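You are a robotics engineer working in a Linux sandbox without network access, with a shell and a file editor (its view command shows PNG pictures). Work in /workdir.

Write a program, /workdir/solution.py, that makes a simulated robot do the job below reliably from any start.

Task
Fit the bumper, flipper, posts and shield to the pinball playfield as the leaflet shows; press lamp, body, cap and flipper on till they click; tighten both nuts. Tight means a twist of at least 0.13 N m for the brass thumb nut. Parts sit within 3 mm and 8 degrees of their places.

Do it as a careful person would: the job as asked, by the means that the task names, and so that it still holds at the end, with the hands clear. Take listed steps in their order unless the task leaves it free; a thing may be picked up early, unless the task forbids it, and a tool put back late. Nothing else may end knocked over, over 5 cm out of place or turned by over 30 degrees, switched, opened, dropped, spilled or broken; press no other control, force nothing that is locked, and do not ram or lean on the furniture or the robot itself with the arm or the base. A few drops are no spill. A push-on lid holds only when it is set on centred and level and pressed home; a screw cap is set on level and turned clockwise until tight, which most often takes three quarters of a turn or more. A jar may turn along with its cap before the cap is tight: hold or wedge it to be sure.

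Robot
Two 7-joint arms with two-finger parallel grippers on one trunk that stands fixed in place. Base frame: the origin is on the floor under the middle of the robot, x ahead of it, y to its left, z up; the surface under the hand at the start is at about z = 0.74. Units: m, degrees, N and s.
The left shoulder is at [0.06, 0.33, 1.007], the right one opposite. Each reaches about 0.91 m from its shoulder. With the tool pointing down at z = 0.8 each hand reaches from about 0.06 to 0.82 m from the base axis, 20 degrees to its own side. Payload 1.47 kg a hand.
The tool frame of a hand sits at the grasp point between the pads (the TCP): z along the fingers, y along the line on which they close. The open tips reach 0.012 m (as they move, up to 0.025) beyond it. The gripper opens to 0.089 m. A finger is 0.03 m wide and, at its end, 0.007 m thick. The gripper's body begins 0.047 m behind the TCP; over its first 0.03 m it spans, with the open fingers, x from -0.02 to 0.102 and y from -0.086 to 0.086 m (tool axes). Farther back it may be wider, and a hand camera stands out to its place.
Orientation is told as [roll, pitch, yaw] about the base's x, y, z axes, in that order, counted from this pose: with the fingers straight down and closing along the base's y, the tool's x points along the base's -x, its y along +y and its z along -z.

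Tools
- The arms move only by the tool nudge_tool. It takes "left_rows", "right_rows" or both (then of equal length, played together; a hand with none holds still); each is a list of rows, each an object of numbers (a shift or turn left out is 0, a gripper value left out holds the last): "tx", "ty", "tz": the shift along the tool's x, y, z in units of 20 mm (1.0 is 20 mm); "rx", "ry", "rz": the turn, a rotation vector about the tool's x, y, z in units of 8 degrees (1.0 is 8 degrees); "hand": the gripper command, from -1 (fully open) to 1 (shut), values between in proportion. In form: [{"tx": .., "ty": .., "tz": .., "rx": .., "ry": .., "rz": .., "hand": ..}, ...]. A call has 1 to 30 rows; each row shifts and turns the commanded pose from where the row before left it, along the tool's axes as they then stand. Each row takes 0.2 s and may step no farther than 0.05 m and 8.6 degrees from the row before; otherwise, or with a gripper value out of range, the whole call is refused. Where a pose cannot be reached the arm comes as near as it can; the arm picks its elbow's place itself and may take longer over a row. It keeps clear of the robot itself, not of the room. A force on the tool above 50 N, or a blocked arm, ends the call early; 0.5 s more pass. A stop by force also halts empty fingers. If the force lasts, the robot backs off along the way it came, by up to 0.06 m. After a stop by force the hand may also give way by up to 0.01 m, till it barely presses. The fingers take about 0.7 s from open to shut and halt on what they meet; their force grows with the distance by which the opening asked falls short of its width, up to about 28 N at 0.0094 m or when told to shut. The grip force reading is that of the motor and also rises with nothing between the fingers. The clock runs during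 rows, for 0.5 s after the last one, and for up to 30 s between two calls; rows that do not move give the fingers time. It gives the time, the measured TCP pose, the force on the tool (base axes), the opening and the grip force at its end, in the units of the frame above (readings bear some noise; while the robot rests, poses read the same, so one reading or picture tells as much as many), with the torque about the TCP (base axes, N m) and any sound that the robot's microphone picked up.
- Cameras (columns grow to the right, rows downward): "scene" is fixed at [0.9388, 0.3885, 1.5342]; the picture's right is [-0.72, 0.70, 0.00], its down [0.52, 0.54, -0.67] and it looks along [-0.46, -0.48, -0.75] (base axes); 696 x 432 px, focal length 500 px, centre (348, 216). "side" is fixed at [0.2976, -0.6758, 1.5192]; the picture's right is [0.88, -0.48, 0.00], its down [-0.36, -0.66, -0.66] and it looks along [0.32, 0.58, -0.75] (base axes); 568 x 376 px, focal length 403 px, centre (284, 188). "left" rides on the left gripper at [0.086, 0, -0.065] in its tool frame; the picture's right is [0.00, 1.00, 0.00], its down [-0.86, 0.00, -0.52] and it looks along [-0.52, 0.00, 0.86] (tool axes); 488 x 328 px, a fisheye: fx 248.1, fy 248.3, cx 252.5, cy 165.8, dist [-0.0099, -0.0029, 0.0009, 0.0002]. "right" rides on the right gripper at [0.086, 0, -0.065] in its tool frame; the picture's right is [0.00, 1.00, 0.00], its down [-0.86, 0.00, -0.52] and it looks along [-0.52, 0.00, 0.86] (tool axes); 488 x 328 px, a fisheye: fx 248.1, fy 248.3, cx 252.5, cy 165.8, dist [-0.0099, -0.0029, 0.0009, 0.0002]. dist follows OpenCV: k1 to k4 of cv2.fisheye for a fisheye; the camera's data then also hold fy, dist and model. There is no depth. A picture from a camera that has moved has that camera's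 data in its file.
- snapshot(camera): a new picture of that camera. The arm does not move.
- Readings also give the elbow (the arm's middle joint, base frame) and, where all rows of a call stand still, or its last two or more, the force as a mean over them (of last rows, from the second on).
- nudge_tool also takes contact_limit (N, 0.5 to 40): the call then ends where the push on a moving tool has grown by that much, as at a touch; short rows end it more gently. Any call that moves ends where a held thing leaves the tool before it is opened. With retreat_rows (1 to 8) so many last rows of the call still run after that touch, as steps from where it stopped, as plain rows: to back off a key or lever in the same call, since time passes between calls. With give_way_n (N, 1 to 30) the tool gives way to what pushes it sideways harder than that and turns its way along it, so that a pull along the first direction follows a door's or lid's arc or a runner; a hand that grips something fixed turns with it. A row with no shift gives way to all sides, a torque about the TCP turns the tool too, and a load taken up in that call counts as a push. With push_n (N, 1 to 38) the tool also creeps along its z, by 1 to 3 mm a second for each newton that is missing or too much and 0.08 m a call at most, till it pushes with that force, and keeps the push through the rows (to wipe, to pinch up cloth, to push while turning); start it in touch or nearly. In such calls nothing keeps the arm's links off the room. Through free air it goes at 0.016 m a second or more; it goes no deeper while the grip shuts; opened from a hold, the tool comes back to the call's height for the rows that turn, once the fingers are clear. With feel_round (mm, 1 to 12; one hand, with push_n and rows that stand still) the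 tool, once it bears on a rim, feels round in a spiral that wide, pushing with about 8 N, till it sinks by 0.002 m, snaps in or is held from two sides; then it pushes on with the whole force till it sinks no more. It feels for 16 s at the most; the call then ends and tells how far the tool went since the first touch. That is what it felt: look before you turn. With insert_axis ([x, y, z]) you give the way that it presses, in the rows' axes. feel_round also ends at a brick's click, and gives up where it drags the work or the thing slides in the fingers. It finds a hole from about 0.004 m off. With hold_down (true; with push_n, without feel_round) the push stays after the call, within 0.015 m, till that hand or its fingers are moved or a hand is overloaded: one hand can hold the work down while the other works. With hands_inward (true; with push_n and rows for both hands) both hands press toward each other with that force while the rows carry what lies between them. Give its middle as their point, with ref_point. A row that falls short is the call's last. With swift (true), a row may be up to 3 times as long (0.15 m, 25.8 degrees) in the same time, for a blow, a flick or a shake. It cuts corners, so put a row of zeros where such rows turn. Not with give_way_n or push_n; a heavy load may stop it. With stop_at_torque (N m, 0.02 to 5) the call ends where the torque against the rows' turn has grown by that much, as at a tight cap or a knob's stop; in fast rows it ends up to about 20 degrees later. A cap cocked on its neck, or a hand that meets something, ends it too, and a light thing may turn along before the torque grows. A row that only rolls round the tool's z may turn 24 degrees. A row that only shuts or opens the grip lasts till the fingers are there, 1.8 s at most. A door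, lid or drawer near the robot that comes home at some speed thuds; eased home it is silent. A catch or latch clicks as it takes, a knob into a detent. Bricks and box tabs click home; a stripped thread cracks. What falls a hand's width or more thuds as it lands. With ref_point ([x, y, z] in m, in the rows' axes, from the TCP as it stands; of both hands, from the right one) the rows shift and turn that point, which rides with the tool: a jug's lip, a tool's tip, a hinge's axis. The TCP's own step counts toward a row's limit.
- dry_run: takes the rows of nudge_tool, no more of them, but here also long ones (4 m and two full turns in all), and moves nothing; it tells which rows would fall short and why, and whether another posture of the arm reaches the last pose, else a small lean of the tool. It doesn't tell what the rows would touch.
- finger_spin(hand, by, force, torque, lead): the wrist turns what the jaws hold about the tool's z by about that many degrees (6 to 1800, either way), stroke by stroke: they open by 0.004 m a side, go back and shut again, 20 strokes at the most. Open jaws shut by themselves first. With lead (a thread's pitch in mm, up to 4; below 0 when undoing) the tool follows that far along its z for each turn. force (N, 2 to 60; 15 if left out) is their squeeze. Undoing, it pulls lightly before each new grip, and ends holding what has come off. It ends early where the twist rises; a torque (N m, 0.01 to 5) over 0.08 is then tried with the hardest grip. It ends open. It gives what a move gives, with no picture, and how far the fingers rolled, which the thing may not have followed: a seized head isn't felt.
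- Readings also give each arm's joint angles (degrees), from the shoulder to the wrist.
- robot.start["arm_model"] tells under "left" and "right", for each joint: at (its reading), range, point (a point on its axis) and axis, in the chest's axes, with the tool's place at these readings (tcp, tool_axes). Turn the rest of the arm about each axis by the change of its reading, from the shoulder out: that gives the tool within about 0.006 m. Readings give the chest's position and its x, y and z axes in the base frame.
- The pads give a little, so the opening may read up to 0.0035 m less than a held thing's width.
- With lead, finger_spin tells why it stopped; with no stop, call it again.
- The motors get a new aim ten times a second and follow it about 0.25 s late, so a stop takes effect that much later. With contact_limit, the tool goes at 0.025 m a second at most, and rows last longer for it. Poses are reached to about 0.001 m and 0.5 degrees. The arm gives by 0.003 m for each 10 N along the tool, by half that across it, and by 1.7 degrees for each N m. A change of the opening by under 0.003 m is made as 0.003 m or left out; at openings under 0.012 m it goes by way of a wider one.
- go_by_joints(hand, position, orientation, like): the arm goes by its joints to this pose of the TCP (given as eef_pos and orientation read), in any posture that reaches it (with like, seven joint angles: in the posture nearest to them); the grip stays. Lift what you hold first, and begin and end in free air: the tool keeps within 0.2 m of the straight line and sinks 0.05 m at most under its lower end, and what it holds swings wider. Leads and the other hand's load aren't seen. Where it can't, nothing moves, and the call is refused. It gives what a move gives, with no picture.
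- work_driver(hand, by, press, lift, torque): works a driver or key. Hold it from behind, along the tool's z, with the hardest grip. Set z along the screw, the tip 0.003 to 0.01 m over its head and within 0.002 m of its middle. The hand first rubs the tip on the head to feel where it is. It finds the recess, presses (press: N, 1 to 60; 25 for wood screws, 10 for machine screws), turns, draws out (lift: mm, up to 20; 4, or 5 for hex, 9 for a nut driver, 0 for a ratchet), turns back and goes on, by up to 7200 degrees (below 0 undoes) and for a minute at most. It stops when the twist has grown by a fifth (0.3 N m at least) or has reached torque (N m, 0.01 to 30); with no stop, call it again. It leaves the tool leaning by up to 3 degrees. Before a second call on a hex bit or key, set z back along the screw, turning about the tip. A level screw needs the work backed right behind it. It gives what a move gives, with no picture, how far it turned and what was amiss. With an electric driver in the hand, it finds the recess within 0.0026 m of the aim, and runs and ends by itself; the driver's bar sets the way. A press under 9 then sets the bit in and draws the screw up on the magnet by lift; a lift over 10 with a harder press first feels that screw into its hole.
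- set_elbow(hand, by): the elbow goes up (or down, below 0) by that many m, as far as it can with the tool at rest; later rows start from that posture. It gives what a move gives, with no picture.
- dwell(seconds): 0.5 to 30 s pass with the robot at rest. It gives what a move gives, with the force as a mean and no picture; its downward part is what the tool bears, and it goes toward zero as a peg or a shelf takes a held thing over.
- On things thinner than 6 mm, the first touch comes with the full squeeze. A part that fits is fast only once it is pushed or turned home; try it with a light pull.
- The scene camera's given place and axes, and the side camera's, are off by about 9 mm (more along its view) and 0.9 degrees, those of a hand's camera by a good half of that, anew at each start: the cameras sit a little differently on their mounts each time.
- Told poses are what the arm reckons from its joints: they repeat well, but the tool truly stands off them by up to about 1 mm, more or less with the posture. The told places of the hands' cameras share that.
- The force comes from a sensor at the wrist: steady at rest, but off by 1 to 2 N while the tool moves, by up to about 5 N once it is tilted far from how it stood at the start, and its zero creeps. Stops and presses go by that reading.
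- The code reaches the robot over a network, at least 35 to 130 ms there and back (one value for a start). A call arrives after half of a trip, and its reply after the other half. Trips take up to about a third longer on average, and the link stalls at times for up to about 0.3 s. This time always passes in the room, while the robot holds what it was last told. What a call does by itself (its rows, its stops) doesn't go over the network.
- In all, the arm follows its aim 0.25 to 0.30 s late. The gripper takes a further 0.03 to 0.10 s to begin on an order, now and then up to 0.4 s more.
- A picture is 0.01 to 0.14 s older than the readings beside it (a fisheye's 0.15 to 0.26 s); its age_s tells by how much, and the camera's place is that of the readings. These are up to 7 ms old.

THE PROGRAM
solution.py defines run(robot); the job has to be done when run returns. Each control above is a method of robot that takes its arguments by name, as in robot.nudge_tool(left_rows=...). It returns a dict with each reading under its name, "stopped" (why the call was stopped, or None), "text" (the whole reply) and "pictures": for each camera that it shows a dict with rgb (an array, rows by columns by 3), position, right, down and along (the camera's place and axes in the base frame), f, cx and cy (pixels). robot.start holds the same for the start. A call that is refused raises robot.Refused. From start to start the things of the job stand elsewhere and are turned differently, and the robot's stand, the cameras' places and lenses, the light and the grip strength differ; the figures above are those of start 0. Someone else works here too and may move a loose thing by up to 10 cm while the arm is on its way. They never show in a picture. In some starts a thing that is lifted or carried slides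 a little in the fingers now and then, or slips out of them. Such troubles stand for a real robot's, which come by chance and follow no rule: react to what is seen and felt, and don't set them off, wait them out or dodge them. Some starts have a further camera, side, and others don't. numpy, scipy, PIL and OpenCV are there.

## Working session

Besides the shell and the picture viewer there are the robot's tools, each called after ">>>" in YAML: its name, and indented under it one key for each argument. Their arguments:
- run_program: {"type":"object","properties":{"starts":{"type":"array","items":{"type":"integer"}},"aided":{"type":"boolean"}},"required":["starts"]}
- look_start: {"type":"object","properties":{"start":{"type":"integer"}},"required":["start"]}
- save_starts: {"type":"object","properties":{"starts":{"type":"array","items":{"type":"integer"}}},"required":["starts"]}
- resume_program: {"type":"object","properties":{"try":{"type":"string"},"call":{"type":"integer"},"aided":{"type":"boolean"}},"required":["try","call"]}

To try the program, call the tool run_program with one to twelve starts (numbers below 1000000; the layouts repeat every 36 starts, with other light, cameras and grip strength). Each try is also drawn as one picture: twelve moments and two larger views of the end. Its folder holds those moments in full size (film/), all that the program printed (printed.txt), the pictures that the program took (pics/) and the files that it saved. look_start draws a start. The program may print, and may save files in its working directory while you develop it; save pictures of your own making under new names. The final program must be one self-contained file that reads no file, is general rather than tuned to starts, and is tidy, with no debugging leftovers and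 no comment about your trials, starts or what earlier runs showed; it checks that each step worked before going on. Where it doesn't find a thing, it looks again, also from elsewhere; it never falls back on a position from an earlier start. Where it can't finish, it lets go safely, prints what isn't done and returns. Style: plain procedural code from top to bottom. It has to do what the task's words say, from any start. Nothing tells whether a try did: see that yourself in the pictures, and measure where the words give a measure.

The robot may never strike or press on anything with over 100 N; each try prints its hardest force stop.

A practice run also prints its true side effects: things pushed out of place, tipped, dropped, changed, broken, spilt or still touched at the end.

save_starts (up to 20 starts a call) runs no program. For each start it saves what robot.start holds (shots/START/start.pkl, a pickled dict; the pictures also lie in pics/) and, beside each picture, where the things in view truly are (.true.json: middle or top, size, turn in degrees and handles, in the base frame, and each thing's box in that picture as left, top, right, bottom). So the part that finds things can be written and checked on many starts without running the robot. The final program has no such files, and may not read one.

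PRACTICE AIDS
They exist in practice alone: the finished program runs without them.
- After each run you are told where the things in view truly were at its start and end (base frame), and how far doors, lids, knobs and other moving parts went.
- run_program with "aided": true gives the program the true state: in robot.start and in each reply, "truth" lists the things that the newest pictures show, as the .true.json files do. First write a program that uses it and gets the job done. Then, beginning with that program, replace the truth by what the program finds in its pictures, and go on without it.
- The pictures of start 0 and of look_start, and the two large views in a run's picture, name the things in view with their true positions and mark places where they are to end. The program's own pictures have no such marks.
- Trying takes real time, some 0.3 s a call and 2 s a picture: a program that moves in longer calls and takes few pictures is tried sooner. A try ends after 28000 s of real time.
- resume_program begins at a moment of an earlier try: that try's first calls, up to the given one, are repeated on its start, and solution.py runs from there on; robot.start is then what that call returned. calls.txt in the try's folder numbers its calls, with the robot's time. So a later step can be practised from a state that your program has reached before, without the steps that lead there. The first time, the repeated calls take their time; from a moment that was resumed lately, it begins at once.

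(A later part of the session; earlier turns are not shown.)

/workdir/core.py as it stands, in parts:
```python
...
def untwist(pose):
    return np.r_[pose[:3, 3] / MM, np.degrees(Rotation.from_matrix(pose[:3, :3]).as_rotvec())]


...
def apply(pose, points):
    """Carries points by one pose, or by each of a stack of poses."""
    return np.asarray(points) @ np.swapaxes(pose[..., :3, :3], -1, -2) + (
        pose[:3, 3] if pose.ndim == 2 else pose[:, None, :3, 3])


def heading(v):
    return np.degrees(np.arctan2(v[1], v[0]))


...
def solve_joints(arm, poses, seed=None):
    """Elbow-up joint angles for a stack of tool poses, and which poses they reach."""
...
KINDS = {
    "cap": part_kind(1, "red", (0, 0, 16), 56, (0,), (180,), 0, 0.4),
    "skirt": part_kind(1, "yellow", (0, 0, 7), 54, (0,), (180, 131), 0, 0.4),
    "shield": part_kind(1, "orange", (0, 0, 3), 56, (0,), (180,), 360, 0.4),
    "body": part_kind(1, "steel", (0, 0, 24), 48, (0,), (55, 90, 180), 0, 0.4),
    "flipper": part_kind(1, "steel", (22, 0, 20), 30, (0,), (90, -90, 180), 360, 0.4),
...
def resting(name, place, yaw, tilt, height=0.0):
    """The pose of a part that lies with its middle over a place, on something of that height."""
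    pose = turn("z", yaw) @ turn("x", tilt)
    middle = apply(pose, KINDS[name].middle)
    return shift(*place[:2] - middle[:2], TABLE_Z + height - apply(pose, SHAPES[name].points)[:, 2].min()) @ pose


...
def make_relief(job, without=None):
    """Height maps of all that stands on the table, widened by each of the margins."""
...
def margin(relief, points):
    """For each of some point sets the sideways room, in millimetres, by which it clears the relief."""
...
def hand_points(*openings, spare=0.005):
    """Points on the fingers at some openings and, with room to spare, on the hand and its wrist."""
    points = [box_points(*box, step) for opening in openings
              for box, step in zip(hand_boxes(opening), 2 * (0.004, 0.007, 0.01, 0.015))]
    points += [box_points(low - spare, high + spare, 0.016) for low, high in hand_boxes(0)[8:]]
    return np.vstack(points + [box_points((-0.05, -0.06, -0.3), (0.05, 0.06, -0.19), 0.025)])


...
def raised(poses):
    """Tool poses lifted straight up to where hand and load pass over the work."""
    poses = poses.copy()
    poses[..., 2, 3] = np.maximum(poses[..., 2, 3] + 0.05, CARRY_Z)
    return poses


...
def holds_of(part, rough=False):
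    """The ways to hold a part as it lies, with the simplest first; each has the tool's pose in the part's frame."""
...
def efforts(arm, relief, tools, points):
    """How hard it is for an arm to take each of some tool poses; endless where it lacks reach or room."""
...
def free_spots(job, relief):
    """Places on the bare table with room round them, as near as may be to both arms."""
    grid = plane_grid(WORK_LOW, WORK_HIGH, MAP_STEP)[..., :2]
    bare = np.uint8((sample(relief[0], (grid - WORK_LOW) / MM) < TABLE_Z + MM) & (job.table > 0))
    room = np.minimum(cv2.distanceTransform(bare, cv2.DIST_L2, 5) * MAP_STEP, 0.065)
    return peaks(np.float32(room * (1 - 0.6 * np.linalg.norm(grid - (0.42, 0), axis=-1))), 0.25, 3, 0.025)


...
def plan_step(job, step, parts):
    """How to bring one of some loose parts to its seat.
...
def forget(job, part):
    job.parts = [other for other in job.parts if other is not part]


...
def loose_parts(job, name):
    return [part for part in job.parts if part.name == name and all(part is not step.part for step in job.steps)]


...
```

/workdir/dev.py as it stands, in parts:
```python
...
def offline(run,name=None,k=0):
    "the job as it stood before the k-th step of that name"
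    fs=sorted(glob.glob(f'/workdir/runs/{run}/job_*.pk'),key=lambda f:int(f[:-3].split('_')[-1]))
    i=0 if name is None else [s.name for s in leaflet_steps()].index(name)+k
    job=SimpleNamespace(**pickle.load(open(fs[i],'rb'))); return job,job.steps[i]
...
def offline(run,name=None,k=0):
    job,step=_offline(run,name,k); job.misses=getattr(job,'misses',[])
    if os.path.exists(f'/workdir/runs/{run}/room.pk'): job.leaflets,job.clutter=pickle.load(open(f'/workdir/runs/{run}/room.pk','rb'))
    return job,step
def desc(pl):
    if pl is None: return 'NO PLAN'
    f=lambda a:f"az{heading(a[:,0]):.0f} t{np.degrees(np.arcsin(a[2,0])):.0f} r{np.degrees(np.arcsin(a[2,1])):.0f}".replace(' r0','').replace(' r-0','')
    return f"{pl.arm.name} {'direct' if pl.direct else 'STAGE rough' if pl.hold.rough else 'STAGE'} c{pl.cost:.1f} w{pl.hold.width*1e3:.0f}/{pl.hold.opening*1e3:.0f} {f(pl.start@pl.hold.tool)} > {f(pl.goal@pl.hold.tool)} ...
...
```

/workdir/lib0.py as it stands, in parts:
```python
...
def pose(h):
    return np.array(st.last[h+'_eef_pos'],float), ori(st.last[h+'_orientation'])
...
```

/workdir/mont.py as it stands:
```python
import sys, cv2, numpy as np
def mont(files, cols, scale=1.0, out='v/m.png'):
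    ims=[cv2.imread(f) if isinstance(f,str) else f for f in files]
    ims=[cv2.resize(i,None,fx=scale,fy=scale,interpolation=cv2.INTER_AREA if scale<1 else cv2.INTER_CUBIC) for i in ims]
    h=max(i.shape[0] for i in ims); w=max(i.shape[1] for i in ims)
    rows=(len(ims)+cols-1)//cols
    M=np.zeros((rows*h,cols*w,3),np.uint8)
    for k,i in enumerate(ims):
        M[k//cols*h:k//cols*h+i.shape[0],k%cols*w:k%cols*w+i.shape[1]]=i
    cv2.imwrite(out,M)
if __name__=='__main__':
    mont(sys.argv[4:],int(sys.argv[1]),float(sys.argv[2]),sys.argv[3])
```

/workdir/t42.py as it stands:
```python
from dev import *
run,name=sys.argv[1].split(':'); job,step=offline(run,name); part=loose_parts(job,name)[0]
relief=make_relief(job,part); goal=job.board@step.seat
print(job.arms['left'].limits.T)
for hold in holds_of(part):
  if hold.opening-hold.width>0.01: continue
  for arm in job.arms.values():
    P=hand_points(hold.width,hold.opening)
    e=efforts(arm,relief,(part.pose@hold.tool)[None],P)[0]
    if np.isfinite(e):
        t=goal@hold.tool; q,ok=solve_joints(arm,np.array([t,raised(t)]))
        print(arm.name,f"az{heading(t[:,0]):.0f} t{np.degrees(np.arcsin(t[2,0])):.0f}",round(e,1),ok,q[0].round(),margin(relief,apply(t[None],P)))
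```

```bash
cd /workdir && sed -n 60,357p src/f_find.py
```

```text
    facets = facets[~hidden(shape, shape.centres[facets], eye)]
    pixels = project(view, apply(pose, shape.centres[facets]))
    matches = sum(sample(paint_map(view, paint), pixels) * (shape.paints[facets] == paint) for paint in set(shape.paints))
    return matches @ areas[facets] / (areas[facets].sum() + 1e-12)


# ---------------------------------------------------------------- the table as a map

MAP_STEP = 0.003


def block(pose, half, radius=0.0):
    """An obstacle: a box round the pose, widened in its x and y by a radius."""
    return SimpleNamespace(pose=pose, half=np.array(half, float), radius=radius)


def to_cells(points):
    return (np.asarray(points)[..., :2] - WORK_LOW) / MAP_STEP


def shadow(view, points, z):
    """The map cells at a height that lie behind the hull of some points in a view."""
    eye = view.pose[:3, 3]
    cast = eye + (points - eye) * ((eye[2] - z) / np.maximum(eye[2] - points[:, 2:], 0.01))
    return cv2.convexHull(np.int32(to_cells(cast).round()))


def mosaic(job, views, images, height=0.0, screens=None):
    """The views' images of the table blended onto a level map, and where it is seen well enough.

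    What the screens cover is left out.
    """
    grid = plane_grid(WORK_LOW, WORK_HIGH, MAP_STEP, TABLE_Z + height)
    screens = screens_of(job) + [part_points(part) for part in job.parts] if screens is None else screens
    total, weights = 0.0, 1e-9
    for view, image in zip(views, images):
        pixels = project(view, grid)
        rays = view.pose[:3, 3] - grid
        weight = np.float32((sample(view.clear, pixels) > 0.99) * (0.3 * rays[..., 2] / (rays ** 2).sum(-1)) ** 3)
        weight *= sample(job.table, to_cells(grid - rays * height / rays[..., 2:]))
        for points in screens:
            cv2.fillConvexPoly(weight, shadow(view, points, TABLE_Z + height), 0)
        weight = cv2.erode(weight, np.ones((3, 3)))
        total = total + sample(np.atleast_3d(image), pixels) * weight[..., None]
        weights = weights + weight
    seen = weights > 0.005
    return np.squeeze(total * (seen / weights)[..., None]), seen


def peaks(values, spacing, count, least):
    """The places of a map's highest peaks."""
    values, found = values.copy(), []
    while len(found) < count and values.max() > least:
        cell = cv2.minMaxLoc(values)[3]
        found.append(WORK_LOW + np.array(cell) * MAP_STEP)
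        cv2.circle(values, cell, int(spacing / MAP_STEP), 0, -1)
    return found


def find_leaflets(job, views):
    """The poses of the leaflets' lower edges, with x leading away from the robot."""
    paper, _ = mosaic(job, views, (paint_map(view, "white") - paint_map(view, "wood") for view in views))
    half = int(0.26 / MAP_STEP) * MAP_STEP
    cells = plane_grid((-half, -half), (half + MAP_STEP / 2,) * 2, MAP_STEP)
    yaws, scores = np.arange(-40, 41, 2), []
    for yaw in yaws:
        x, y, _ = np.moveaxis(apply(turn("z", -yaw), cells), -1, 0)
        inside, beside = abs(y) < 0.21, abs(abs(y) - 0.225) < 0.015
        strips = ((abs(x - 0.008) < 0.008) & inside, (abs(x + 0.008) < 0.008) & inside, (abs(x - 0.01) < 0.01) & beside)
        kernel = sum(share * strip / strip.sum() for share, strip in zip((0.5, -0.4, -0.1), strips))
        scores.append(cv2.filter2D(paper, -1, kernel, borderType=cv2.BORDER_CONSTANT))
    best_yaw = yaws[np.argmax(scores, 0)]
    leaflets = []
    for place in peaks(np.max(scores, 0), 0.4, 3, 0.4):
        pose = upright(*place, TABLE_Z, sample(np.float32(best_yaw), to_cells(place)))
        near = [view for y in (-0.21, 0.21) for view in best_views(views, apply(pose, (0, y, 0)), 0.04, 3)]
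        poses = [pose @ turn("z", yaw) @ LEAFLET_SLOPE for yaw in np.arange(-5, 5.1, 0.5)]
        leaflets.append(search_shape(near, LEAFLET, poses, 0.018, 0.0015)[0][1] @ inverse(LEAFLET_SLOPE))
    return leaflets


def screens_of(job):
    """The corners of the playfield's plate, of its two rails and of the leaflets."""
    x, y = BOARD_HALF + 0.002
    boxes = [((-x, -y, -0.013), (x, y, 0))] + [((end * x, -y, -BOARD_TOP), (end * (x - 0.016), y, 0)) for end in (-1, 1)]
    wedge = [(x, y, z) for y in (-0.213, 0.213) for x, z in ((-0.004, 0), (0.135, 0.267), (0.195, 0))]
    return [apply(job.board, box_points(*box, 1)) for box in boxes] + [apply(leaflet, wedge) for leaflet in job.leaflets]


def off_board(board, points):
    """How far points lie outside the playfield's outline; below zero inside it."""
    return (abs(apply(inverse(board), points)[..., :2]) - BOARD_HALF).max(-1)


def find_table(job, views):
    """The map cells of the table top round the playfield."""
    wood, _ = mosaic(job, views, (paint_map(view, "wood") for view in views))
    wood = cv2.morphologyEx(np.uint8(wood > 0.3), cv2.MORPH_OPEN, np.ones((7, 7)))
    outline = max(cv2.findContours(wood, cv2.RETR_EXTERNAL, cv2.CHAIN_APPROX_SIMPLE)[0], key=cv2.contourArea)
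    table = cv2.fillConvexPoly(0 * wood, cv2.convexHull(outline), 1)
    x, y, _ = np.moveaxis(plane_grid(WORK_LOW, WORK_HIGH, MAP_STEP), -1, 0)
    return table * (abs(y - job.board[1, 3]) < PATCH_HALF) * (x < 1.0)


# ---------------------------------------------------------------- finding the parts

def part_kind(count, paint, middle, size, tilts, fallen, period, least):
    """How a part is found.

    Its paint shows over a size round its middle. It is laid out at one of the tilts and may fall to the others.
    It looks the same after a turn by the period (0: round), and a sight scores at least so much.
    """
    return SimpleNamespace(count=count, paint=paint, middle=np.array(middle) * MM, size=size * MM,
                           tilts=tilts, fallen=fallen, period=period, least=least)


KINDS = {
    "cap": part_kind(1, "red", (0, 0, 16), 56, (0,), (180,), 0, 0.4),
    "skirt": part_kind(1, "yellow", (0, 0, 7), 54, (0,), (180, 131), 0, 0.4),
    "shield": part_kind(1, "orange", (0, 0, 3), 56, (0,), (180,), 360, 0.4),
    "body": part_kind(1, "steel", (0, 0, 24), 48, (0,), (55, 90, 180), 0, 0.4),
    "flipper": part_kind(1, "steel", (22, 0, 20), 30, (0,), (90, -90, 180), 360, 0.4),
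    "post": part_kind(3, "green", (0, 0, 15), 17, (0,), (90, 180), 0, 0.2),
    "nut": part_kind(2, "brass", (0, 0, 10), 20, (0,), (90, 180), 0, 0.3),
    "lamp": part_kind(1, "amber", (0, 0, 17), 14, (90,), (), 0, 0.2),
    "ring": part_kind(1, "steel", (0, 0, 42), 56, (57, 36, 0), (180,), 180, 0.2),
    "spring": part_kind(1, "steel", (0, 0, 5), 22, (0,), (90,), 0, 0.2),
}
REST_HEIGHT = 0.018


def resting(name, place, yaw, tilt, height=0.0):
    """The pose of a part that lies with its middle over a place, on something of that height."""
    pose = turn("z", yaw) @ turn("x", tilt)
    middle = apply(pose, KINDS[name].middle)
    return shift(*place[:2] - middle[:2], TABLE_Z + height - apply(pose, SHAPES[name].points)[:, 2].min()) @ pose


def rest_poses(name, place, tilt, height, step=15):
    yaws = range(0, 360 if tilt % 180 else max(KINDS[name].period, 1), step)
    return [resting(name, place, yaw, tilt, height) for yaw in yaws]


def best_views(views, point, radius, count, screens=()):
    """The views that show a spot best."""
    rim = point + lifted(arc((0, 0), radius, 12)[0])

    def worth(view):
        ray = view.pose[:3, 3] - point
        shown = sample(view.clear, project(view, rim))
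        for points in screens:
            hull = shadow(view, points, point[2])
            shown = shown * [cv2.pointPolygonTest(hull, tuple(cell), False) < 0 for cell in to_cells(rim)]
        return shown.mean() ** 4 * max(ray[2], 0) ** 0.5 / np.linalg.norm(ray) ** 1.5

    ranked = sorted(((worth(view), view) for view in views), key=lambda item: -item[0])
    return [view for value, view in ranked[:count] if value >= 0.4 * ranked[0][0]]


def likeness(views, shape, pose, weight=0.8):
    """How much the views look like a shape at a pose, from its edges and, by a weight, its paint."""
    return np.mean([edge_scores(view, shape, pose)[0] * (1 - weight * (1 - paint_share(view, shape, pose)))
                    for view in views])


def fit_part(views, name, pose, slack):
    """Refines a loose part's pose; gives (likeness, pose), with the x axis level where the part is round."""
    about = upright(*apply(pose, KINDS[name].middle), heading(pose[:, 0]))
    _, pose = fit_shape(views, SHAPES[name], pose, slack, about)
    if KINDS[name].period == 0 and abs(pose[2, 2]) < 0.99:
        pose = pose @ turn("z", heading(pose[2, :2]) - 90)
    return likeness(views, SHAPES[name], pose, 0.3 if name == "ring" else 0.8), pose


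def sight(views, name, poses, span, step):
    """The best fit of a resting part near some poses, as (likeness, pose)."""
    spin = 10 if KINDS[name].period or abs(poses[0][2, 2]) < 0.9 else 0.1
    slack = (4, 4, 0.1, 2 if name == "ring" else 0.1, 0.1, spin)
    rough = search_shape(views[:2], SHAPES[name], poses, span, step)[:4]
    return max((fit_part(views, name, pose, slack) for _, pose in rough), key=lambda fit: fit[0])


def leaned(views, name, rest):
    """The best fit of a part that leans on something beside a resting pose; it scores only if the lean is plain."""
    shape, pose = SHAPES[name], rest
    for size in (1.0, 0.5):
        about = upright(*apply(pose, KINDS[name].middle), heading(pose[:, 0]))
        changes = itertools.product((0,), (0,), (-3, 0, 3, 6, 9), (-10, 0, 10), (-10, 0, 10), (0,))
        leans = [about @ twist(size * np.array(change)) @ inverse(about) @ pose for change in changes]
        _, pose = search_shape(views, shape, leans, 0.006 * size, 0.001)[0]
        score, pose = fit_part(views, name, pose, (3, 3, 3, 6, 6, 6))
    heights, before = (apply(placed, shape.points)[:, 2] for placed in (pose, rest))
    plain = heights.min() > before.min() - 2.5 * MM and abs(heights - before).max() > 4 * MM
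    return (score - 0.07) * plain, pose


def part_points(part):
    return apply(part.pose, SHAPES[part.name].points)


def find_kind(job, views, name, height, astray):
    """Sights of a kind of part that lies at a height over the table.

    One that is astray may lie any way up, and so it counts for less if it is seen from one side only.
    """
    kind = KINDS[name]
    thin = name == "ring"
    level = apply(resting(name, np.zeros(2), 0, kind.tilts[0], height), kind.middle)[2]
    screens = screens_of(job)[3 * (height == BOARD_TOP):]
    paint, _ = mosaic(job, views, (paint_map(view, kind.paint) for view in views), level - TABLE_Z,
                      screens + [part_points(part) for part in job.parts])
    if height == BOARD_TOP:
        paint *= off_board(job.board, plane_grid(WORK_LOW, WORK_HIGH, MAP_STEP)) < 0
    paint = cv2.morphologyEx(paint, cv2.MORPH_TOPHAT, np.ones((7 if thin else int(kind.size / MAP_STEP) + 3,) * 2))
    width = 0.35 * kind.size / MAP_STEP
    blobs = cv2.GaussianBlur(paint, (0, 0), width) - 0.8 * cv2.GaussianBlur(paint, (0, 0), 2.2 * width)
    found = []
    for place in peaks(blobs, max(0.6 * kind.size, 0.025), kind.count + 7, max(0.005, 0.15 * blobs.max())):
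        span = 0.036 if thin else 0.002 + 0.35 * kind.size + 0.004 * astray
        if any(score > 0.33 and np.linalg.norm(apply(pose, kind.middle)[:2] - place) < span for score, pose in found):
            continue
        near = best_views(views, np.r_[place, level], 0.5 * kind.size, 3, screens)
        stereo = np.ptp(unit([view.pose[:3, 3] - (*place, level) for view in near]), axis=0).max() > 0.15
        fits = [sight(near, name, rest_poses(name, place, tilt, height), span, min(0.002, span / 9))
                for tilt in kind.tilts + kind.fallen * astray]
        best = max(score for score, _ in fits)
        if stereo and (astray or thin) and 0.04 < best < 0.6:
            fits += [leaned(near, name, pose) for score, pose in fits if score > 0.4 * best]
        score, pose = max(fits, key=lambda fit: fit[0])
        found.append((score * (0.6 if astray and not stereo else 1.0), pose))
        if sum(score > 0.5 for score, _ in found) >= missing(job, name) + 2 * (kind.count > 1):
            break
    return found


def middle_of(part):
    return apply(part.pose, KINDS[part.name].middle)


def overlapping(part, others):
    """Whether a part would share its place with one of the others."""
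    points = part_points(part)[::5]
    return any((KDTree(part_points(other)).query(points)[0] < 0.004).mean() > 0.25 for other in others)


def spot_parts(job, views, name, astray):
    """What may be the missing parts of a kind in some views; each has a score and a doubt from earlier misses."""
    heights = {REST_HEIGHT * (name == "shield"), *(0.0, BOARD_TOP) * astray} if views else ()
    sights = [SimpleNamespace(name=name, pose=pose, score=score)
              for height in heights for score, pose in find_kind(job, views, name, height, astray) if score > 0.07]
    for part in sights:
        part.doubt = 0.12 * sum(np.linalg.norm(miss[:2, 3] - middle_of(part)[:2]) < 0.03 for miss in job.misses)
    return sights


def accept(job, sights, caution=0.0):
    """Adds the sights that are sure enough to the known parts, while any are missing; gives the others, best first."""
    doubtful = []
    for part in sorted(sights, key=lambda part: part.doubt - part.score):
        if not missing(job, part.name) or overlapping(part, job.parts):
            continue
        if part.score > KINDS[part.name].least + (caution and caution + part.doubt):
            job.parts.append(part)
            job.clutter = beside(part, job.clutter, 0.008)
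            note("   found", part.name, round(part.score, 2), middle_of(part), round(tilt_of(part.pose)), true_offset(job, part.name, part.pose, part.pose) if len(job.clutter) else "") #dev
        elif not overlapping(part, doubtful):
            doubtful.append(part)
            if len(doubtful) < 3: note("   doubt", part.name, round(part.score, 2), middle_of(part), round(tilt_of(part.pose))) #dev
    return doubtful


def beside(part, points, distance):
    """Those of some points that lie below a part or, as seen from above, at least a distance from it."""
    own = part_points(part)
    return points[(KDTree(own[:, :2]).query(points[:, :2])[0] > distance) | (points[:, 2] < own[:, 2].min() - 0.004)]


def missing(job, name):
    return KINDS[name].count - sum(part.name == name for part in job.parts)


def find_clutter(job, views):
    """Points over whatever else lies on the table."""
    ratios, _ = mosaic(job, views, map(against_wood, views), 0.015)
    grid = plane_grid(WORK_LOW, WORK_HIGH, MAP_STEP, TABLE_Z + 0.019)
    odd = np.uint8((abs(ratios.mean(-1)) + 1.5 * np.ptp(ratios, axis=-1) > 0.27) & (off_board(job.board, grid) > 0.016))
    odd = cv2.morphologyEx(cv2.morphologyEx(odd, cv2.MORPH_CLOSE, np.ones((3, 3))), cv2.MORPH_OPEN, np.ones((4, 4)))
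    for outline in cv2.findContours(odd, cv2.RETR_EXTERNAL, cv2.CHAIN_APPROX_SIMPLE)[0]:
        if min(cv2.minAreaRect(outline)[1]) * MAP_STEP < 0.06:
            mirrored = np.int32(np.round(2 * np.array(cv2.minEnclosingCircle(outline)[0]))) - outline
            cv2.fillConvexPoly(odd, cv2.convexHull(np.r_[outline, mirrored]), 1)
    points = grid[odd > 0]
    for part in job.parts:
        points = beside(part, points, 0.003)
    for shield in (part for part in job.parts if part.name == "shield"):
        rest = shield.pose[:3, 3] + plane_grid((-0.014, -0.014), (0.015, 0.015), 2 * MM, -0.008).reshape(-1, 3)
        points = np.vstack([points[np.linalg.norm(points - shield.pose[:3, 3], axis=1) > 0.055], rest])
    return points
```

```bash
cd /workdir && cat dev.py; cat t36.py; python3 t36.py 022_start33:shield; python3 t42.py 022_start33:shield
```

```text
import sys,pickle,time
sys.path.insert(0,'/workdir')
from core import *
np.set_printoptions(precision=3,suppress=True,linewidth=200)
def save(name,view,/,**k):
    d=dict(vars(view)); d['rgb']=view.rgb.astype(np.uint8); d['clear']=view.clear.astype(np.uint8); d['grain']=None; d['paints']={}; d.update(k)
    pickle.dump(d,open(name+'.pkl','wb'))
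def load(f):
    d=pickle.load(open(f,'rb')); d['rgb']=d['rgb'].astype(np.float32); d['clear']=d['clear'].astype(np.float32); d['grain']=None; d['paints']={}; return SimpleNamespace(**d)
def begin(robot):
    job=SimpleNamespace(robot=robot,state=robot.start,settled=False,arms={h:make_arm(robot.start,h) for h in HANDS})
    for a in job.arms.values(): a.aim=tool_now(job,a)
    return job
def go(job,arm,pose):
    q,ok=solve_joints(arm,pose[None])
    if not ok[0]: print('no ik',pose[:3,3]); return False
    return swing(job,arm,pose,q[0])
def park(job,arm): go(job,arm,tool_pose((0.33,0.5*arm.side,1.08),30*arm.side,0))
def calib(job,arm,board):
    c=board[:3,3]; az=heading(c-arm.shoulder); out=unit((c-arm.shoulder)*(1,1,0))
    views=[]
    for tilts,spins,d in [((5,15,25,35),(-90,0,90),0.13),((35,45,55),(90,0,-90),0.15)]:
        for t in tilts:
            p=tool_pose(c,az,t)@shift(z=-d)
            if solve_joints(arm,(shift(*out*0.02)@p)[None])[1][0]: break
        for s in spins:
            if go(job,arm,p@turn('z',s)):
                views.append(look(job,arm)); save(f'cal_{arm.name}_{len(views)}',views[-1])
    tr=[locate_print(v,board) for v in views]
    print([(int(t.count),round(float(t.share),2)) for t in tr])
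    ok=[i for i,t in enumerate(tr) if t.share>0.4]
    arm.mount,b,sw=fit_mount([views[i] for i in ok],[tr[i] for i in ok])
    print(arm.name,'mount',untwist(arm.mount),'board',untwist(b),sw*1000)
    return b
def first_board(job):
    return max((match_print(make_view(job.robot.start['pictures'][h])) for h in HANDS),key=lambda r:r[1])[0]
def crop(view,c,half,px=380):
    "virtual pinhole looking at c; returns image and a projector"
    c=np.array(c,float); d=unit(c-view.pose[:3,3]); r=unit(np.cross(view.pose[:3,1],d)) if abs(d[2])>0.95 else unit(np.cross(d,UP)); dn=np.cross(d,r)
    g=plane_grid((-half,-half),(half-1e-9,half-1e-9),2*half/px)
    uv=project(view,c+g[...,:1]*r+g[...,1:2]*dn).astype(np.float32)
    im=cv2.remap(view.rgb,uv,None,cv2.INTER_CUBIC).clip(0,255).astype(np.uint8)[...,::-1].copy()
    D=np.linalg.norm(c-view.pose[:3,3])
    def pr(P):
        q=np.asarray(P)-view.pose[:3,3]; s=D/(q@d)
        return np.stack([(q@r*s+half)/(2*half)*px,(q@dn*s+half)/(2*half)*px],-1)
    return im,pr
def dots(im,uv,col=(0,255,0),r=0):
    for u in np.reshape(uv,(-1,2)):
        if np.isfinite(u).all() and abs(u).max()<1e5: cv2.circle(im,(int(round(u[0])),int(round(u[1]))),r,col,-1)
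def label(im,t,y=12,col=(255,255,255)): cv2.putText(im,str(t),(3,y),0,.42,(0,0,0),3); cv2.putText(im,str(t),(3,y),0,.42,col)
from mont import mont
import os
def start_no(): return int(os.getcwd().split('start')[-1].split('_')[0])
def elevation(v,T,lo=(-0.02,-0.005),hi=(0.02,0.055),step=0.00015,gamma=0.7,tick=0.005):
    "picture laid on the vertical plane through T's z axis facing the camera"
    c=apply(inverse(T),v.pose[:3,3]); r=unit(np.cross(UP,c))
    g=plane_grid(lo,hi,step)[::-1]; P=g[...,:1]*r+g[...,1:2]*UP
    im=cv2.remap(v.rgb,project(v,apply(T,P)).astype(np.float32),None,cv2.INTER_CUBIC).clip(0,255); im=(255*(im/255)**gamma).astype(np.uint8)[...,::-1].copy()
    for x in np.arange(np.ceil(lo[0]/tick-1e-6)*tick,hi[0],tick):
        for y in np.arange(np.ceil(lo[1]/tick-1e-6)*tick,hi[1],tick):
            big=abs(round(x/tick))%2==0 and abs(round(y/tick))%2==0
            dots(im,[((x-lo[0])/step,len(g)-1-(y-lo[1])/step)],(0,0,255) if big else (0,255,0),1 if big else 0)
    label(im,f'el {np.degrees(np.arctan2(c[2]-0.02,np.hypot(*c[:2]))):.0f} d {np.linalg.norm(c):.2f}')
    return im
def overlay(v,shape,pose,px=320,half=None,text=None):
    c=apply(pose,(shape.centres.max(0)+shape.centres.min(0))/2); half=half or np.linalg.norm(np.ptp(shape.centres,axis=0))*0.5
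    im,pr=crop(v,c,half,px); pts=outline_in(v,shape,pose)[0]; dots(im,pr(apply(pose,pts)),(255,0,255),1)
    if text is not None: label(im,text)
    return im
def tune(make,p0,sets,slack=(3,3,3,5,5,5),rounds=4,sig=1.5):
    "sets: list of [views,pose]; fits shape parameters"
    p=np.array(p0,float)+0.013
    for it in range(rounds):
        S=make(p); D=[]
        for i in range(len(p)):
            for e in (1e-4,-1e-4):
                q=p.copy(); q[i]+=e; S2=make(q)
                if len(S2.points)==len(S.points): break
            D.append((S2.points-S.points)/e)
        D=np.array(D); E=[]
        for k,st in enumerate(sets):
            st[1]=fit_shape(st[0],S,st[1],slack)[1]
            for v in st[0]:
                ch=seen_edges(S,apply(inverse(st[1]),v.pose[:3,3])); E.append((k,v,D[:,ch],find_shape_edges(v,S,st[1],3 if it<2 else 1.5)))
        def cost(x):
            d=x[:len(p)]; T=[st[1]@twist(x[len(p)+6*k:][:6]) for k,st in enumerate(sets)]
            return np.concatenate([(p+d-p0)/sig,x[len(p):]/3]+[w*soften(2*((project(v,apply(T[k],P+np.tensordot(d,DD,1)))-px)*ac).sum(1)) for k,v,DD,(P,px,ac,w) in E])
        x=least_squares(cost,np.zeros(len(p)+6*len(sets)),method='lm',max_nfev=300).x; p+=x[:len(p)]
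        for k,st in enumerate(sets): st[1]=st[1]@twist(x[len(p)+6*k:][:6])
        print(p.round(2),[round(float(np.mean([edge_scores(v,make(p),st[1])[0] for v in st[0]])),3) for st in sets])
    return make(p)
NAMES=dict(spring='skirt spring',skirt='yellow bumper skirt',ring='kicker ring',lamp='orange bumper lamp',body='white bumper body',cap='red bumper cap',flipper='flipper bat',post='green star post',shield='orange slingshot shield',nut='brass thumb nut')
KIND={v:k for k,v in NAMES.items()}
def truth_poses(t):
    k=KIND[t['name']]; c=t['centre']; y=t['yaw']
    if k=='ring': return [upright(*c,y+a)@turn('x',t['tilt'])@shift(z=-0.022) for a in (0,180)]
    if k=='lamp': return [upright(*c[:2],0.7462,a)@turn('y',89)@shift(z=-0.013) for a in range(0,360,15)]
    if k=='flipper': return [upright(*c[:2],0.74,y)@shift(0.0222,0.0125)@turn('z',210)]
    if k=='shield': return [upright(*c[:2],0.758,y)@shift(0.0063,0.006)]
    return [upright(*c[:2],0.74)]
def good_views(vs,c,n=3):
    def q(v):
        if sample(v.clear,project(v,c+lifted(arc((0,0),0.03,12)[0]))).min()<0.9: return 9
        d=v.pose[:3,3]-c; return np.linalg.norm(d)**2/d[2]
    return [v for v in sorted(vs,key=q)[:n] if q(v)<1]
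import glob
def survey_data(s):
    o=pickle.load(open(f'runs/009_start{s}/out.pkl','rb'))
    vs=[load(f) for f in sorted(glob.glob(f'runs/009_start{s}/s_*.pkl'))]
    vs=[v for v in vs if v.pose[1,3]<o['left'][1,3]+0.36]
    vs+=[mounted(v,o['m'+v.hand]) for v in map(load,sorted(glob.glob(f'runs/009_start{s}/cal_*.pkl')))]
    return o,vs
import builtins
def note(*a):
    with open('log.txt','a') as f: print(*[round(float(x),4) if isinstance(x,(float,np.floating)) else x for x in a],file=f)
builtins.note=note; builtins.save=save
def known_job(robot,s=None):
    "job with offline survey results"
    s=start_no() if s is None else s
    st=pickle.load(open(f'/workdir/shots/{s}/start.pkl','rb'))
    job=pickle.load(open(f'/workdir/v/job{s}.pkl','rb')); o=pickle.load(open(f'/workdir/runs/009_start{s}/out.pkl','rb'))
    job.robot=robot; job.state=robot.start; job.settled=False; job.arms={h:make_arm(st,h) for h in HANDS}; job.clutter=np.zeros((0,3))
    for a in job.arms.values(): a.aim=tool_now(job,a); a.mount=o['m'+a.name]
    job.steps=leaflet_steps()
    for p in job.parts:
        p.placed=False; t=tilt_of(p.pose); t=min(KINDS[p.name].tilts,key=lambda x:abs(x-t))
        p.pose=resting(p.name,apply(p.pose,KINDS[p.name].middle),heading(p.pose[:,0]) if t==0 else heading(p.pose[:,2])+90,t,REST_HEIGHT*(p.name=='shield'))
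    return job
def tru(job,cam,names=None):
    r=job.robot.snapshot(camera=cam)
    for t in r.get('truth',[]):
        if names is None or any(n in t['name'] for n in names): note('   truth',t['name'],(apply(inverse(job.board),t['centre'])*1000).round(1),t['yaw'],t['tilt'],(np.array(t['foot_top_z'])-0.774)*1000)
def st(job,arm,tag):
    s=job.state; p=arm.held
    z=untwist(inverse(job.board)@tool_now(job,arm)@p.in_hand)[:3] if p is not None else apply(inverse(job.board),apply(tool_now(job,arm),(0,0,tip_reach(reading(job,arm,'opening')))))*1000
    note('  ',tag,z.round(1),'F',reading(job,arm,'force'),'op',reading(job,arm,'opening'),[l[:160] if 'force on the tool changed' not in l else 'touch' for l in s['text'].split('\n') if not l.startswith(('left','right','chest','clock','stops so'))])
builtins.st=st
def keep(job,tag,view,part=None,**k):
    job.kept=getattr(job,'kept',0)+1
    if part is not None: k.update(name=part.name,part=part.pose)
    save(f'{job.kept:03}_{part.name if part else ""}_{tag}',view,board=getattr(job,'board',None),**k)
builtins.keep=keep; builtins.probe=lambda *a:None
class Tap:
    "counts calls and remembers the newest truth"
    def __init__(s,robot): s.r=robot; s.start=robot.start; s.Refused=robot.Refused; s.truth=robot.start.get('truth',[]); s.n=0
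    def __getattr__(s,k):
        def f(**a):
            r=getattr(s.r,k)(**a); s.n+=1
            if k=='snapshot': s.truth=r.get('truth',[])
            return r
        return f
T0=time.time()
def begin_dev(job): job.robot=Tap(job.robot)
def heard(job):
    l=[l[:110] for l in job.state['text'].split('\n') if l.startswith('heard') and 'snap' not in l or l.startswith('stopped') and 'as much as was asked' not in l and 'it sank' not in l]
    if l: note('   !!',job.robot.n,l)
BOX={'flipper':apply(inverse(shift(0.0222,0.0125)@turn('z',210)),(0,0,0.011)),'shield':(-0.0063,-0.006,0.0015),'ring':(0,0,0.022),'spring':(0,0,0.0045)}
def true_offset(job,name,pose,about):
    c=apply(pose,BOX.get(name,(0,0,SHAPES[name].points[:,2].max()/2)))
    T=[t for t in job.robot.truth if t['name']==NAMES[name]]
    if not T: return ''
    t=min(T,key=lambda t:np.linalg.norm(t['centre']-c)); return f"true {((t['centre']-c)@about[:3,:3]*1e3).round(1)} tilt {t['tilt']}"
def checkpoint(job):
    d={k:v for k,v in vars(job).items() if k not in('robot','state')}
    pickle.dump(d,open(f'job_{job.robot.n:03}.pk','wb'))
def end_dev(job):
    note('END',[s.name for s in job.steps if not s.done],'clock',job.state['clock'],'real',round(time.time()-T0),'cpu',round(time.process_time()))
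_keep=keep
def keep(job,tag,view,part=None,**k): _keep(job,tag,view,part,truth=job.robot.truth,**k)
for f in (begin_dev,heard,true_offset,checkpoint,end_dev,keep): setattr(builtins,f.__name__,f)
def resume(robot,d,n):
    job=SimpleNamespace(**pickle.load(open(f'/workdir/runs/{d}/job_{n:03}.pk','rb')))
    job.robot=Tap(robot); job.robot.n=n; job.state=robot.start
    if 'left_eef_pos' not in job.state: job.state=job.robot.dwell(seconds=0.5)
    return job
def offline(run,name=None,k=0):
    "the job as it stood before the k-th step of that name"
    fs=sorted(glob.glob(f'/workdir/runs/{run}/job_*.pk'),key=lambda f:int(f[:-3].split('_')[-1]))
    i=0 if name is None else [s.name for s in leaflet_steps()].index(name)+k
    job=SimpleNamespace(**pickle.load(open(fs[i],'rb'))); return job,job.steps[i]
_offline=offline
def offline(run,name=None,k=0):
    job,step=_offline(run,name,k); job.misses=getattr(job,'misses',[])
    if os.path.exists(f'/workdir/runs/{run}/room.pk'): job.leaflets,job.clutter=pickle.load(open(f'/workdir/runs/{run}/room.pk','rb'))
    return job,step
def desc(pl):
    if pl is None: return 'NO PLAN'
    f=lambda a:f"az{heading(a[:,0]):.0f} t{np.degrees(np.arcsin(a[2,0])):.0f} r{np.degrees(np.arcsin(a[2,1])):.0f}".replace(' r0','').replace(' r-0','')
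    return f"{pl.arm.name} {'direct' if pl.direct else 'STAGE rough' if pl.hold.rough else 'STAGE'} c{pl.cost:.1f} w{pl.hold.width*1e3:.0f}/{pl.hold.opening*1e3:.0f} {f(pl.start@pl.hold.tool)} > {f(pl.goal@pl.hold.tool)} tilt {tilt_of(pl.start):.0f}>{tilt_of(pl.goal):.0f}"
def note_plan(job,step,plan):
    note(step.name,desc(plan),'t',job.state['clock'],'n',job.robot.n)
    if job.misses or plan is None or not plan.direct: pickle.dump({k:v for k,v in vars(job).items() if k not in('robot','state')},open(f'mid_{job.robot.n:03}.pk','wb'))
builtins.note_plan=note_plan
from dev import *
ims=[]
for a in sys.argv[1:]:
    run,name=a.split(':'); job,step=offline(run,name); r=make_relief(job)[0]
    im=cv2.applyColorMap(np.uint8(np.clip(((r-0.74)/0.27).clip(0)**0.5,0,1)*255),cv2.COLORMAP_VIRIDIS)
    px=lambda p:tuple(np.int32((np.array(p[:2])-WORK_LOW)/MM).tolist())
    for p in loose_parts(job,name): cv2.circle(im,px(middle_of(p)),50,(0,0,255),2)
    for arm in job.arms.values(): cv2.circle(im,px(arm.shoulder),750,(255,255,255),1)
    im=im[150:1350,200:900][::-1,::-1].transpose(1,0,2); im=cv2.resize(im,None,fx=.5,fy=.5,interpolation=cv2.INTER_AREA); label(im,a); ims.append(im)
mont(ims,2)
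[[-175. -116. -175.   -3. -175.  -95. -175.]
 [ 175.  118.  175.  181.  175.  178.  175.]]
```

View /workdir/v/m.png

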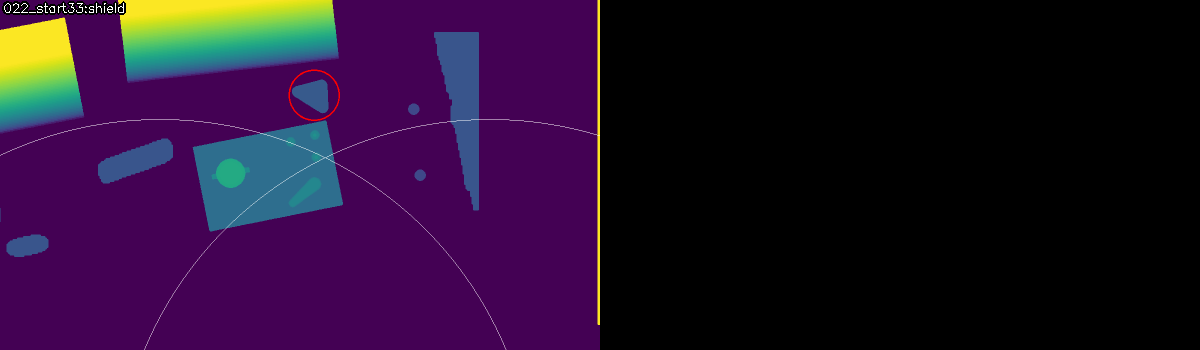

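```bash
cd /workdir && cat > t53.py <<'E'
from dev import *
run,name=sys.argv[1].split(':'); job,step=offline(run,name); part=loose_parts(job,name)[0]
relief=make_relief(job,part)
print(untwist(part.pose).round(1), untwist(job.board).round(1))
for hold in holds_of(part):
  if hold.opening-hold.width>0.01: continue
  for arm in job.arms.values():
    P=hand_points(hold.width,hold.opening); t=part.pose@hold.tool
    q,ok=solve_joints(arm,np.array([t,raised(t)]))
    if ok[0]:
        W=apply(t,P); m=margin(relief,W[:,None]); bad=P[m==0]
        print(arm.name,f"az{heading(t[:,0]):.0f} t{np.degrees(np.arcsin(t[2,0])):.0f} z{t[2,3]:.3f}",ok,margin(relief,W[None]),len(bad),(bad.mean(0)*1e3).round() if len(bad) else '',W[m==0].mean(0) if len(bad) else '', efforts(arm,relief,t[None],P))
E
python3 t53.py 022_start33:shield | head -50
```

```text
[859.7  21.4 758.1   0.   -0.1 -79.8] [697.5 113.6 774.7   0.    0.  -78.7]
left az2 t45 z0.770 [ True  True] [0] 4 [-46.  13. -77.] [0.774 0.013 0.792] [inf]
left az2 t57 z0.769 [ True  True] [0] 31 [-48.  -2. -78.] [0.767 0.028 0.772] [inf]
left az2 t57 z0.774 [ True  True] [0] 26 [-47.   1. -81.] [0.769 0.025 0.779] [inf]
left az2 t64 z0.768 [ True  True] [0] 63 [-45.  -4. -88.] [0.759 0.029 0.765] [inf]
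left az2 t64 z0.774 [ True  True] [0] 50 [-48.  -2. -88.] [0.761 0.028 0.77 ] [inf]
left az2 t45 z0.770 [ True  True] [0] 8 [-37.   2. -56.] [0.785 0.025 0.783] [inf]
left az2 t57 z0.782 [ True  True] [0] 10 [-52.  -1. -83.] [0.762 0.027 0.784] [inf]
left az2 t64 z0.781 [ True  True] [0] 30 [-48.  -3. -77.] [0.768 0.028 0.772] [inf]
right az2 t64 z0.781 [ True  True] [0] 30 [-48.  -3. -77.] [0.768 0.028 0.772] [inf]
```

```bash
cd /workdir && cat > t54.py <<'E'
from dev import *
import core
core.TILTS=(36,38,40,42,44,45,47,50)
exec(open('t53.py').read())
E
python3 t54.py 022_start33:shield | head -50
cat > t55.py <<'E'
# righting plans for fallen parts in the open
from dev import *
for name in sys.argv[1:] or KINDS:
  for tilt in KINDS[name].fallen:
    job,step=offline('022_start32',name)
    for p in loose_parts(job,name): forget(job,p)
    part=SimpleNamespace(name=name,pose=resting(name,np.array((0.477,0.143)),20,tilt)); job.parts.append(part); t=time.time()
    print(name,tilt,desc(plan_step(job,step,[part])),f'{time.time()-t:.0f}s',flush=True)
E
python3 t55.py
```

```text
[859.7  21.4 758.1   0.   -0.1 -79.8] [697.5 113.6 774.7   0.    0.  -78.7]
left az2 t44 z0.770 [ True  True] [0] 4 [-46.  13. -77.] [0.774 0.013 0.794] [inf]
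left az2 t45 z0.770 [ True  True] [0] 4 [-46.  13. -77.] [0.774 0.013 0.792] [inf]
left az2 t47 z0.770 [ True  True] [0] 5 [-43.  10. -76.] [0.775 0.016 0.79 ] [inf]
left az2 t50 z0.770 [ True  True] [0] 11 [-49.   2. -79.] [0.767 0.024 0.783] [inf]
left az2 t47 z0.775 [ True  True] [0] 1 [-49.   7. -77.] [0.776 0.019 0.792] [inf]
left az2 t40 z0.770 [ True  True] [1] 0   [inf]
left az2 t50 z0.775 [ True  True] [0] 2 [-43.   7. -77.] [0.778 0.019 0.791] [inf]
left az2 t42 z0.770 [ True  True] [0] 3 [-40.   5. -83.] [0.766 0.021 0.805] [inf]
left az2 t44 z0.770 [ True  True] [0] 8 [-37.   2. -56.] [0.785 0.025 0.785] [inf]
left az2 t45 z0.770 [ True  True] [0] 8 [-37.   2. -56.] [0.785 0.025 0.783] [inf]
cap 180 NO PLAN 0s
skirt 180 right STAGE rough c1.2 w54/68 az70 t0 > az80 t0 tilt 180>180 1s
skirt 131 right STAGE c5.2 w54/68 az110 t36 > az20 t-27 tilt 131>68 0s
shield 180 NO PLAN 0s
body 55 left STAGE c3.7 w48/62 az-70 t-0 > az30 t55 tilt 55>0 1s
body 90 right STAGE rough c1.3 w48/62 az110 t0 > az20 t0 tilt 90>90 1s
body 180 NO PLAN 0s
flipper 90 right STAGE rough c3.1 w77/88 az110 t0 > az20 t0 tilt 90>90 10s
flipper -90 right STAGE rough c3.1 w77/88 az110 t0 > az20 t0 tilt 90>90 10s
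flipper 180 right STAGE rough c3.3 w77/88 az110 t-20 > az20 t-20 tilt 180>180 2s
post 90 NO PLAN 1s
post 180 NO PLAN 0s
nut 90 NO PLAN 1s
nut 180 NO PLAN 0s
ring 180 left STAGE rough c1.4 w4/18 az-70 t-0 > az-10 t-0 tilt 180>180 2s
spring 90 right STAGE rough c1.5 w21/35 az110 t0 > az50 t0 tilt 90>90 3s
```

```bash
cd /workdir && cat > t55.py <<'E'
# righting plans for fallen parts in the open
from dev import *
for name in sys.argv[1:] or KINDS:
  for tilt in KINDS[name].fallen:
   for yaw in (20,80):
    job,step=offline('022_start31',name)
    for p in loose_parts(job,name): forget(job,p)
    spot=free_spots(job,make_relief(job))[0]
    part=SimpleNamespace(name=name,pose=resting(name,spot,yaw,tilt)); job.parts.append(part); t=time.time()
    print(name,tilt,spot,desc(plan_step(job,step,[part])),f'{time.time()-t:.0f}s',flush=True)
    if tilt==180 and KINDS[name].period==0: break
E
python3 t55.py
```

```text
cap 180 [0.48  0.197] right STAGE rough c1.3 w56/70 az65 t0 > az80 t0 tilt 180>180 1s
skirt 180 [0.48  0.197] right STAGE rough c1.2 w54/68 az60 t0 > az80 t0 tilt 180>180 1s
skirt 131 [0.48  0.197] left STAGE c5.2 w54/68 az-70 t-28 > az-100 t34 tilt 131>68 0s
skirt 131 [0.48  0.197] left STAGE c4.9 w54/68 az-10 t-36 > az20 t27 tilt 131>68 0s
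shield 180 [0.552 0.107] NO PLAN 0s
shield 180 [0.552 0.107] NO PLAN 0s
body 55 [0.48  0.197] left STAGE c2.4 w48/62 az-70 t-36 > az-15 t19 tilt 55>0 0s
body 55 [0.48  0.197] left STAGE c2.1 w48/62 az-10 t-36 > az-15 t19 tilt 55>0 0s
body 90 [0.48  0.197] left STAGE c4.1 w48/62 az110 t57 > az-15 t-33 tilt 90>0 1s
body 90 [0.48  0.197] left STAGE c3.9 w48/62 az-10 t-36 > az60 t54 tilt 90>0 1s
body 180 [0.48  0.197] right STAGE c8.6 w48/62 az-10 t57 > az170 t-33 tilt 180>90 0s
flipper 90 [0.54  0.122] right STAGE rough c1.2 w23/37 az20 t0 > az50 t0 tilt 90>90 16s
flipper 90 [0.54  0.122] right STAGE rough c1.2 w24/38 az80 t0 > az50 t0 tilt 90>90 15s
flipper -90 [0.54  0.122] right STAGE rough c1.2 w23/37 az20 t-0 > az50 t-0 tilt 90>90 16s
flipper -90 [0.54  0.122] right STAGE rough c1.2 w24/38 az80 t-0 > az50 t-0 tilt 90>90 14s
flipper 180 [0.54  0.122] left STAGE c7.9 w24/38 az-160 t-10 > az80 t80 tilt 180>90 0s
flipper 180 [0.54  0.122] left STAGE c7.4 w24/38 az-100 t-36 > az50 t54 tilt 180>90 0s
post 90 [0.552 0.107] left STAGE rough c1.1 w15/29 az-70 t0 > az-10 t0 tilt 90>90 2s
post 90 [0.552 0.107] left STAGE rough c1.1 w15/29 az-10 t0 > az-10 t0 tilt 90>90 2s
post 180 [0.552 0.107] left STAGE rough c1.1 w15/29 az-25 t0 > az-10 t0 tilt 180>180 1s
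nut 90 [0.552 0.107] left STAGE rough c1.3 w19/33 az-70 t0 > az-10 t0 tilt 90>90 2s
nut 90 [0.552 0.107] left STAGE rough c1.3 w19/33 az-10 t0 > az-10 t0 tilt 90>90 2s
nut 180 [0.552 0.107] left STAGE rough c1.3 w19/33 az-25 t0 > az-10 t0 tilt 180>180 1s
ring 180 [0.48  0.197] right STAGE rough c1.2 w71/85 az110 t0 > az80 t0 tilt 180>180 2s
ring 180 [0.48  0.197] left STAGE rough c1.1 w71/85 az-10 t-10 > az-10 t-10 tilt 180>180 2s
spring 90 [0.48  0.197] right STAGE rough c1.6 w21/35 az110 t0 > az50 t0 tilt 90>90 2s
spring 90 [0.48  0.197] left STAGE rough c1.6 w21/35 az-10 t-10 > az-10 t-10 tilt 90>90 3s
```

```bash
cd /workdir && for d in runs/018_* runs/019_* runs/020_* runs/021_* runs/022_*; do [ -f $d/log.txt ] && awk -v d=$(basename $d) '/^[a-z]+ (left|right|NO) /{h=$1} /left the tool|thud/{w=1; printf "%s %s %s", d, h, ($0~/thud/?"thud":"left")} w && /found/{sub(/ +found /," -> "); print; w=0} w&&/^[a-z]+ (left|right|NO) |FAILED|END/{print " (none)"; w=0}' $d/log.txt; done | cut -c1-120; ls runs | sed 's/_start.*//' | uniq -c | tail -6
```

```text
018_start1 body left018_start1 body left (none)
018_start1 nut left018_start1 nut left (none)
018_start10 body left018_start10 body left (none)
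018_start10 nut thud -> nut 0.53 [ 0.42 -0.05  0.75] 0
018_start11 body left018_start11 body left (none)
018_start12 body left018_start12 body left (none)
018_start13 nut left018_start13 nut left018_start13 nut left (none)
018_start2 nut left (none)
018_start4 body left018_start4 body left (none)
018_start5 body left018_start5 body left (none)
018_start8 post thud -> post 0.67 [ 0.749 -0.296  0.755] 0
020_start17 body left020_start17 body left (none)
020_start19 body left020_start19 body left (none)
020_start20 body left020_start20 body left (none)
020_start20 flipper left -> flipper 0.83 [ 0.603 -0.243  0.76 ] 0
020_start21 post left -> post 0.63 [ 0.683 -0.053  0.755] 0
020_start23 ring thud020_start23 ring thud020_start23 ring thud -> ring 0.42 [ 0.744 -0.051  0.782] 0
020_start25 body left020_start25 body left (none)
020_start25 flipper left (none)
020_start25 nut left -> nut 0.74 [ 0.708 -0.467  0.75 ] 0
021_start25 body left021_start25 body left (none)
021_start25 post left -> post 0.66 [ 0.596 -0.483  0.755] 0 true [ 0.3 -0.3  0. ] tilt 0
022_start15 post thud -> post 0.66 [ 0.75  -0.169  0.755] 0 true [ 0.2 -1.1  0. ] tilt 0
022_start26 body left022_start26 body left (none)
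022_start26 nut left -> nut 0.71 [ 0.512 -0.41   0.75 ] 0 true [-0.1 -1.7 -0.5] tilt 180
022_start31 body left022_start31 body left (none)
022_start32 skirt thud -> skirt 0.93 [0.652 0.22  0.75 ] 180 true [-0.  -1.   0.6] tilt 180
022_start32 post thud -> post 0.66 [ 0.519 -0.305  0.755] 0 
022_start33 nut left022_start33 nut left -> nut 0.64 [0.698 0.098 0.784] 0 true [ 34.6 -81.1  23.5] tilt 0
022_start33 nut left022_start33 nut left -> nut 0.62 [0.728 0.108 0.784] 0 true [  5.2 -91.8  23.5] tilt 0
      1 017
     12 018
      1 019
     12 020
      2 021
     12 022
```

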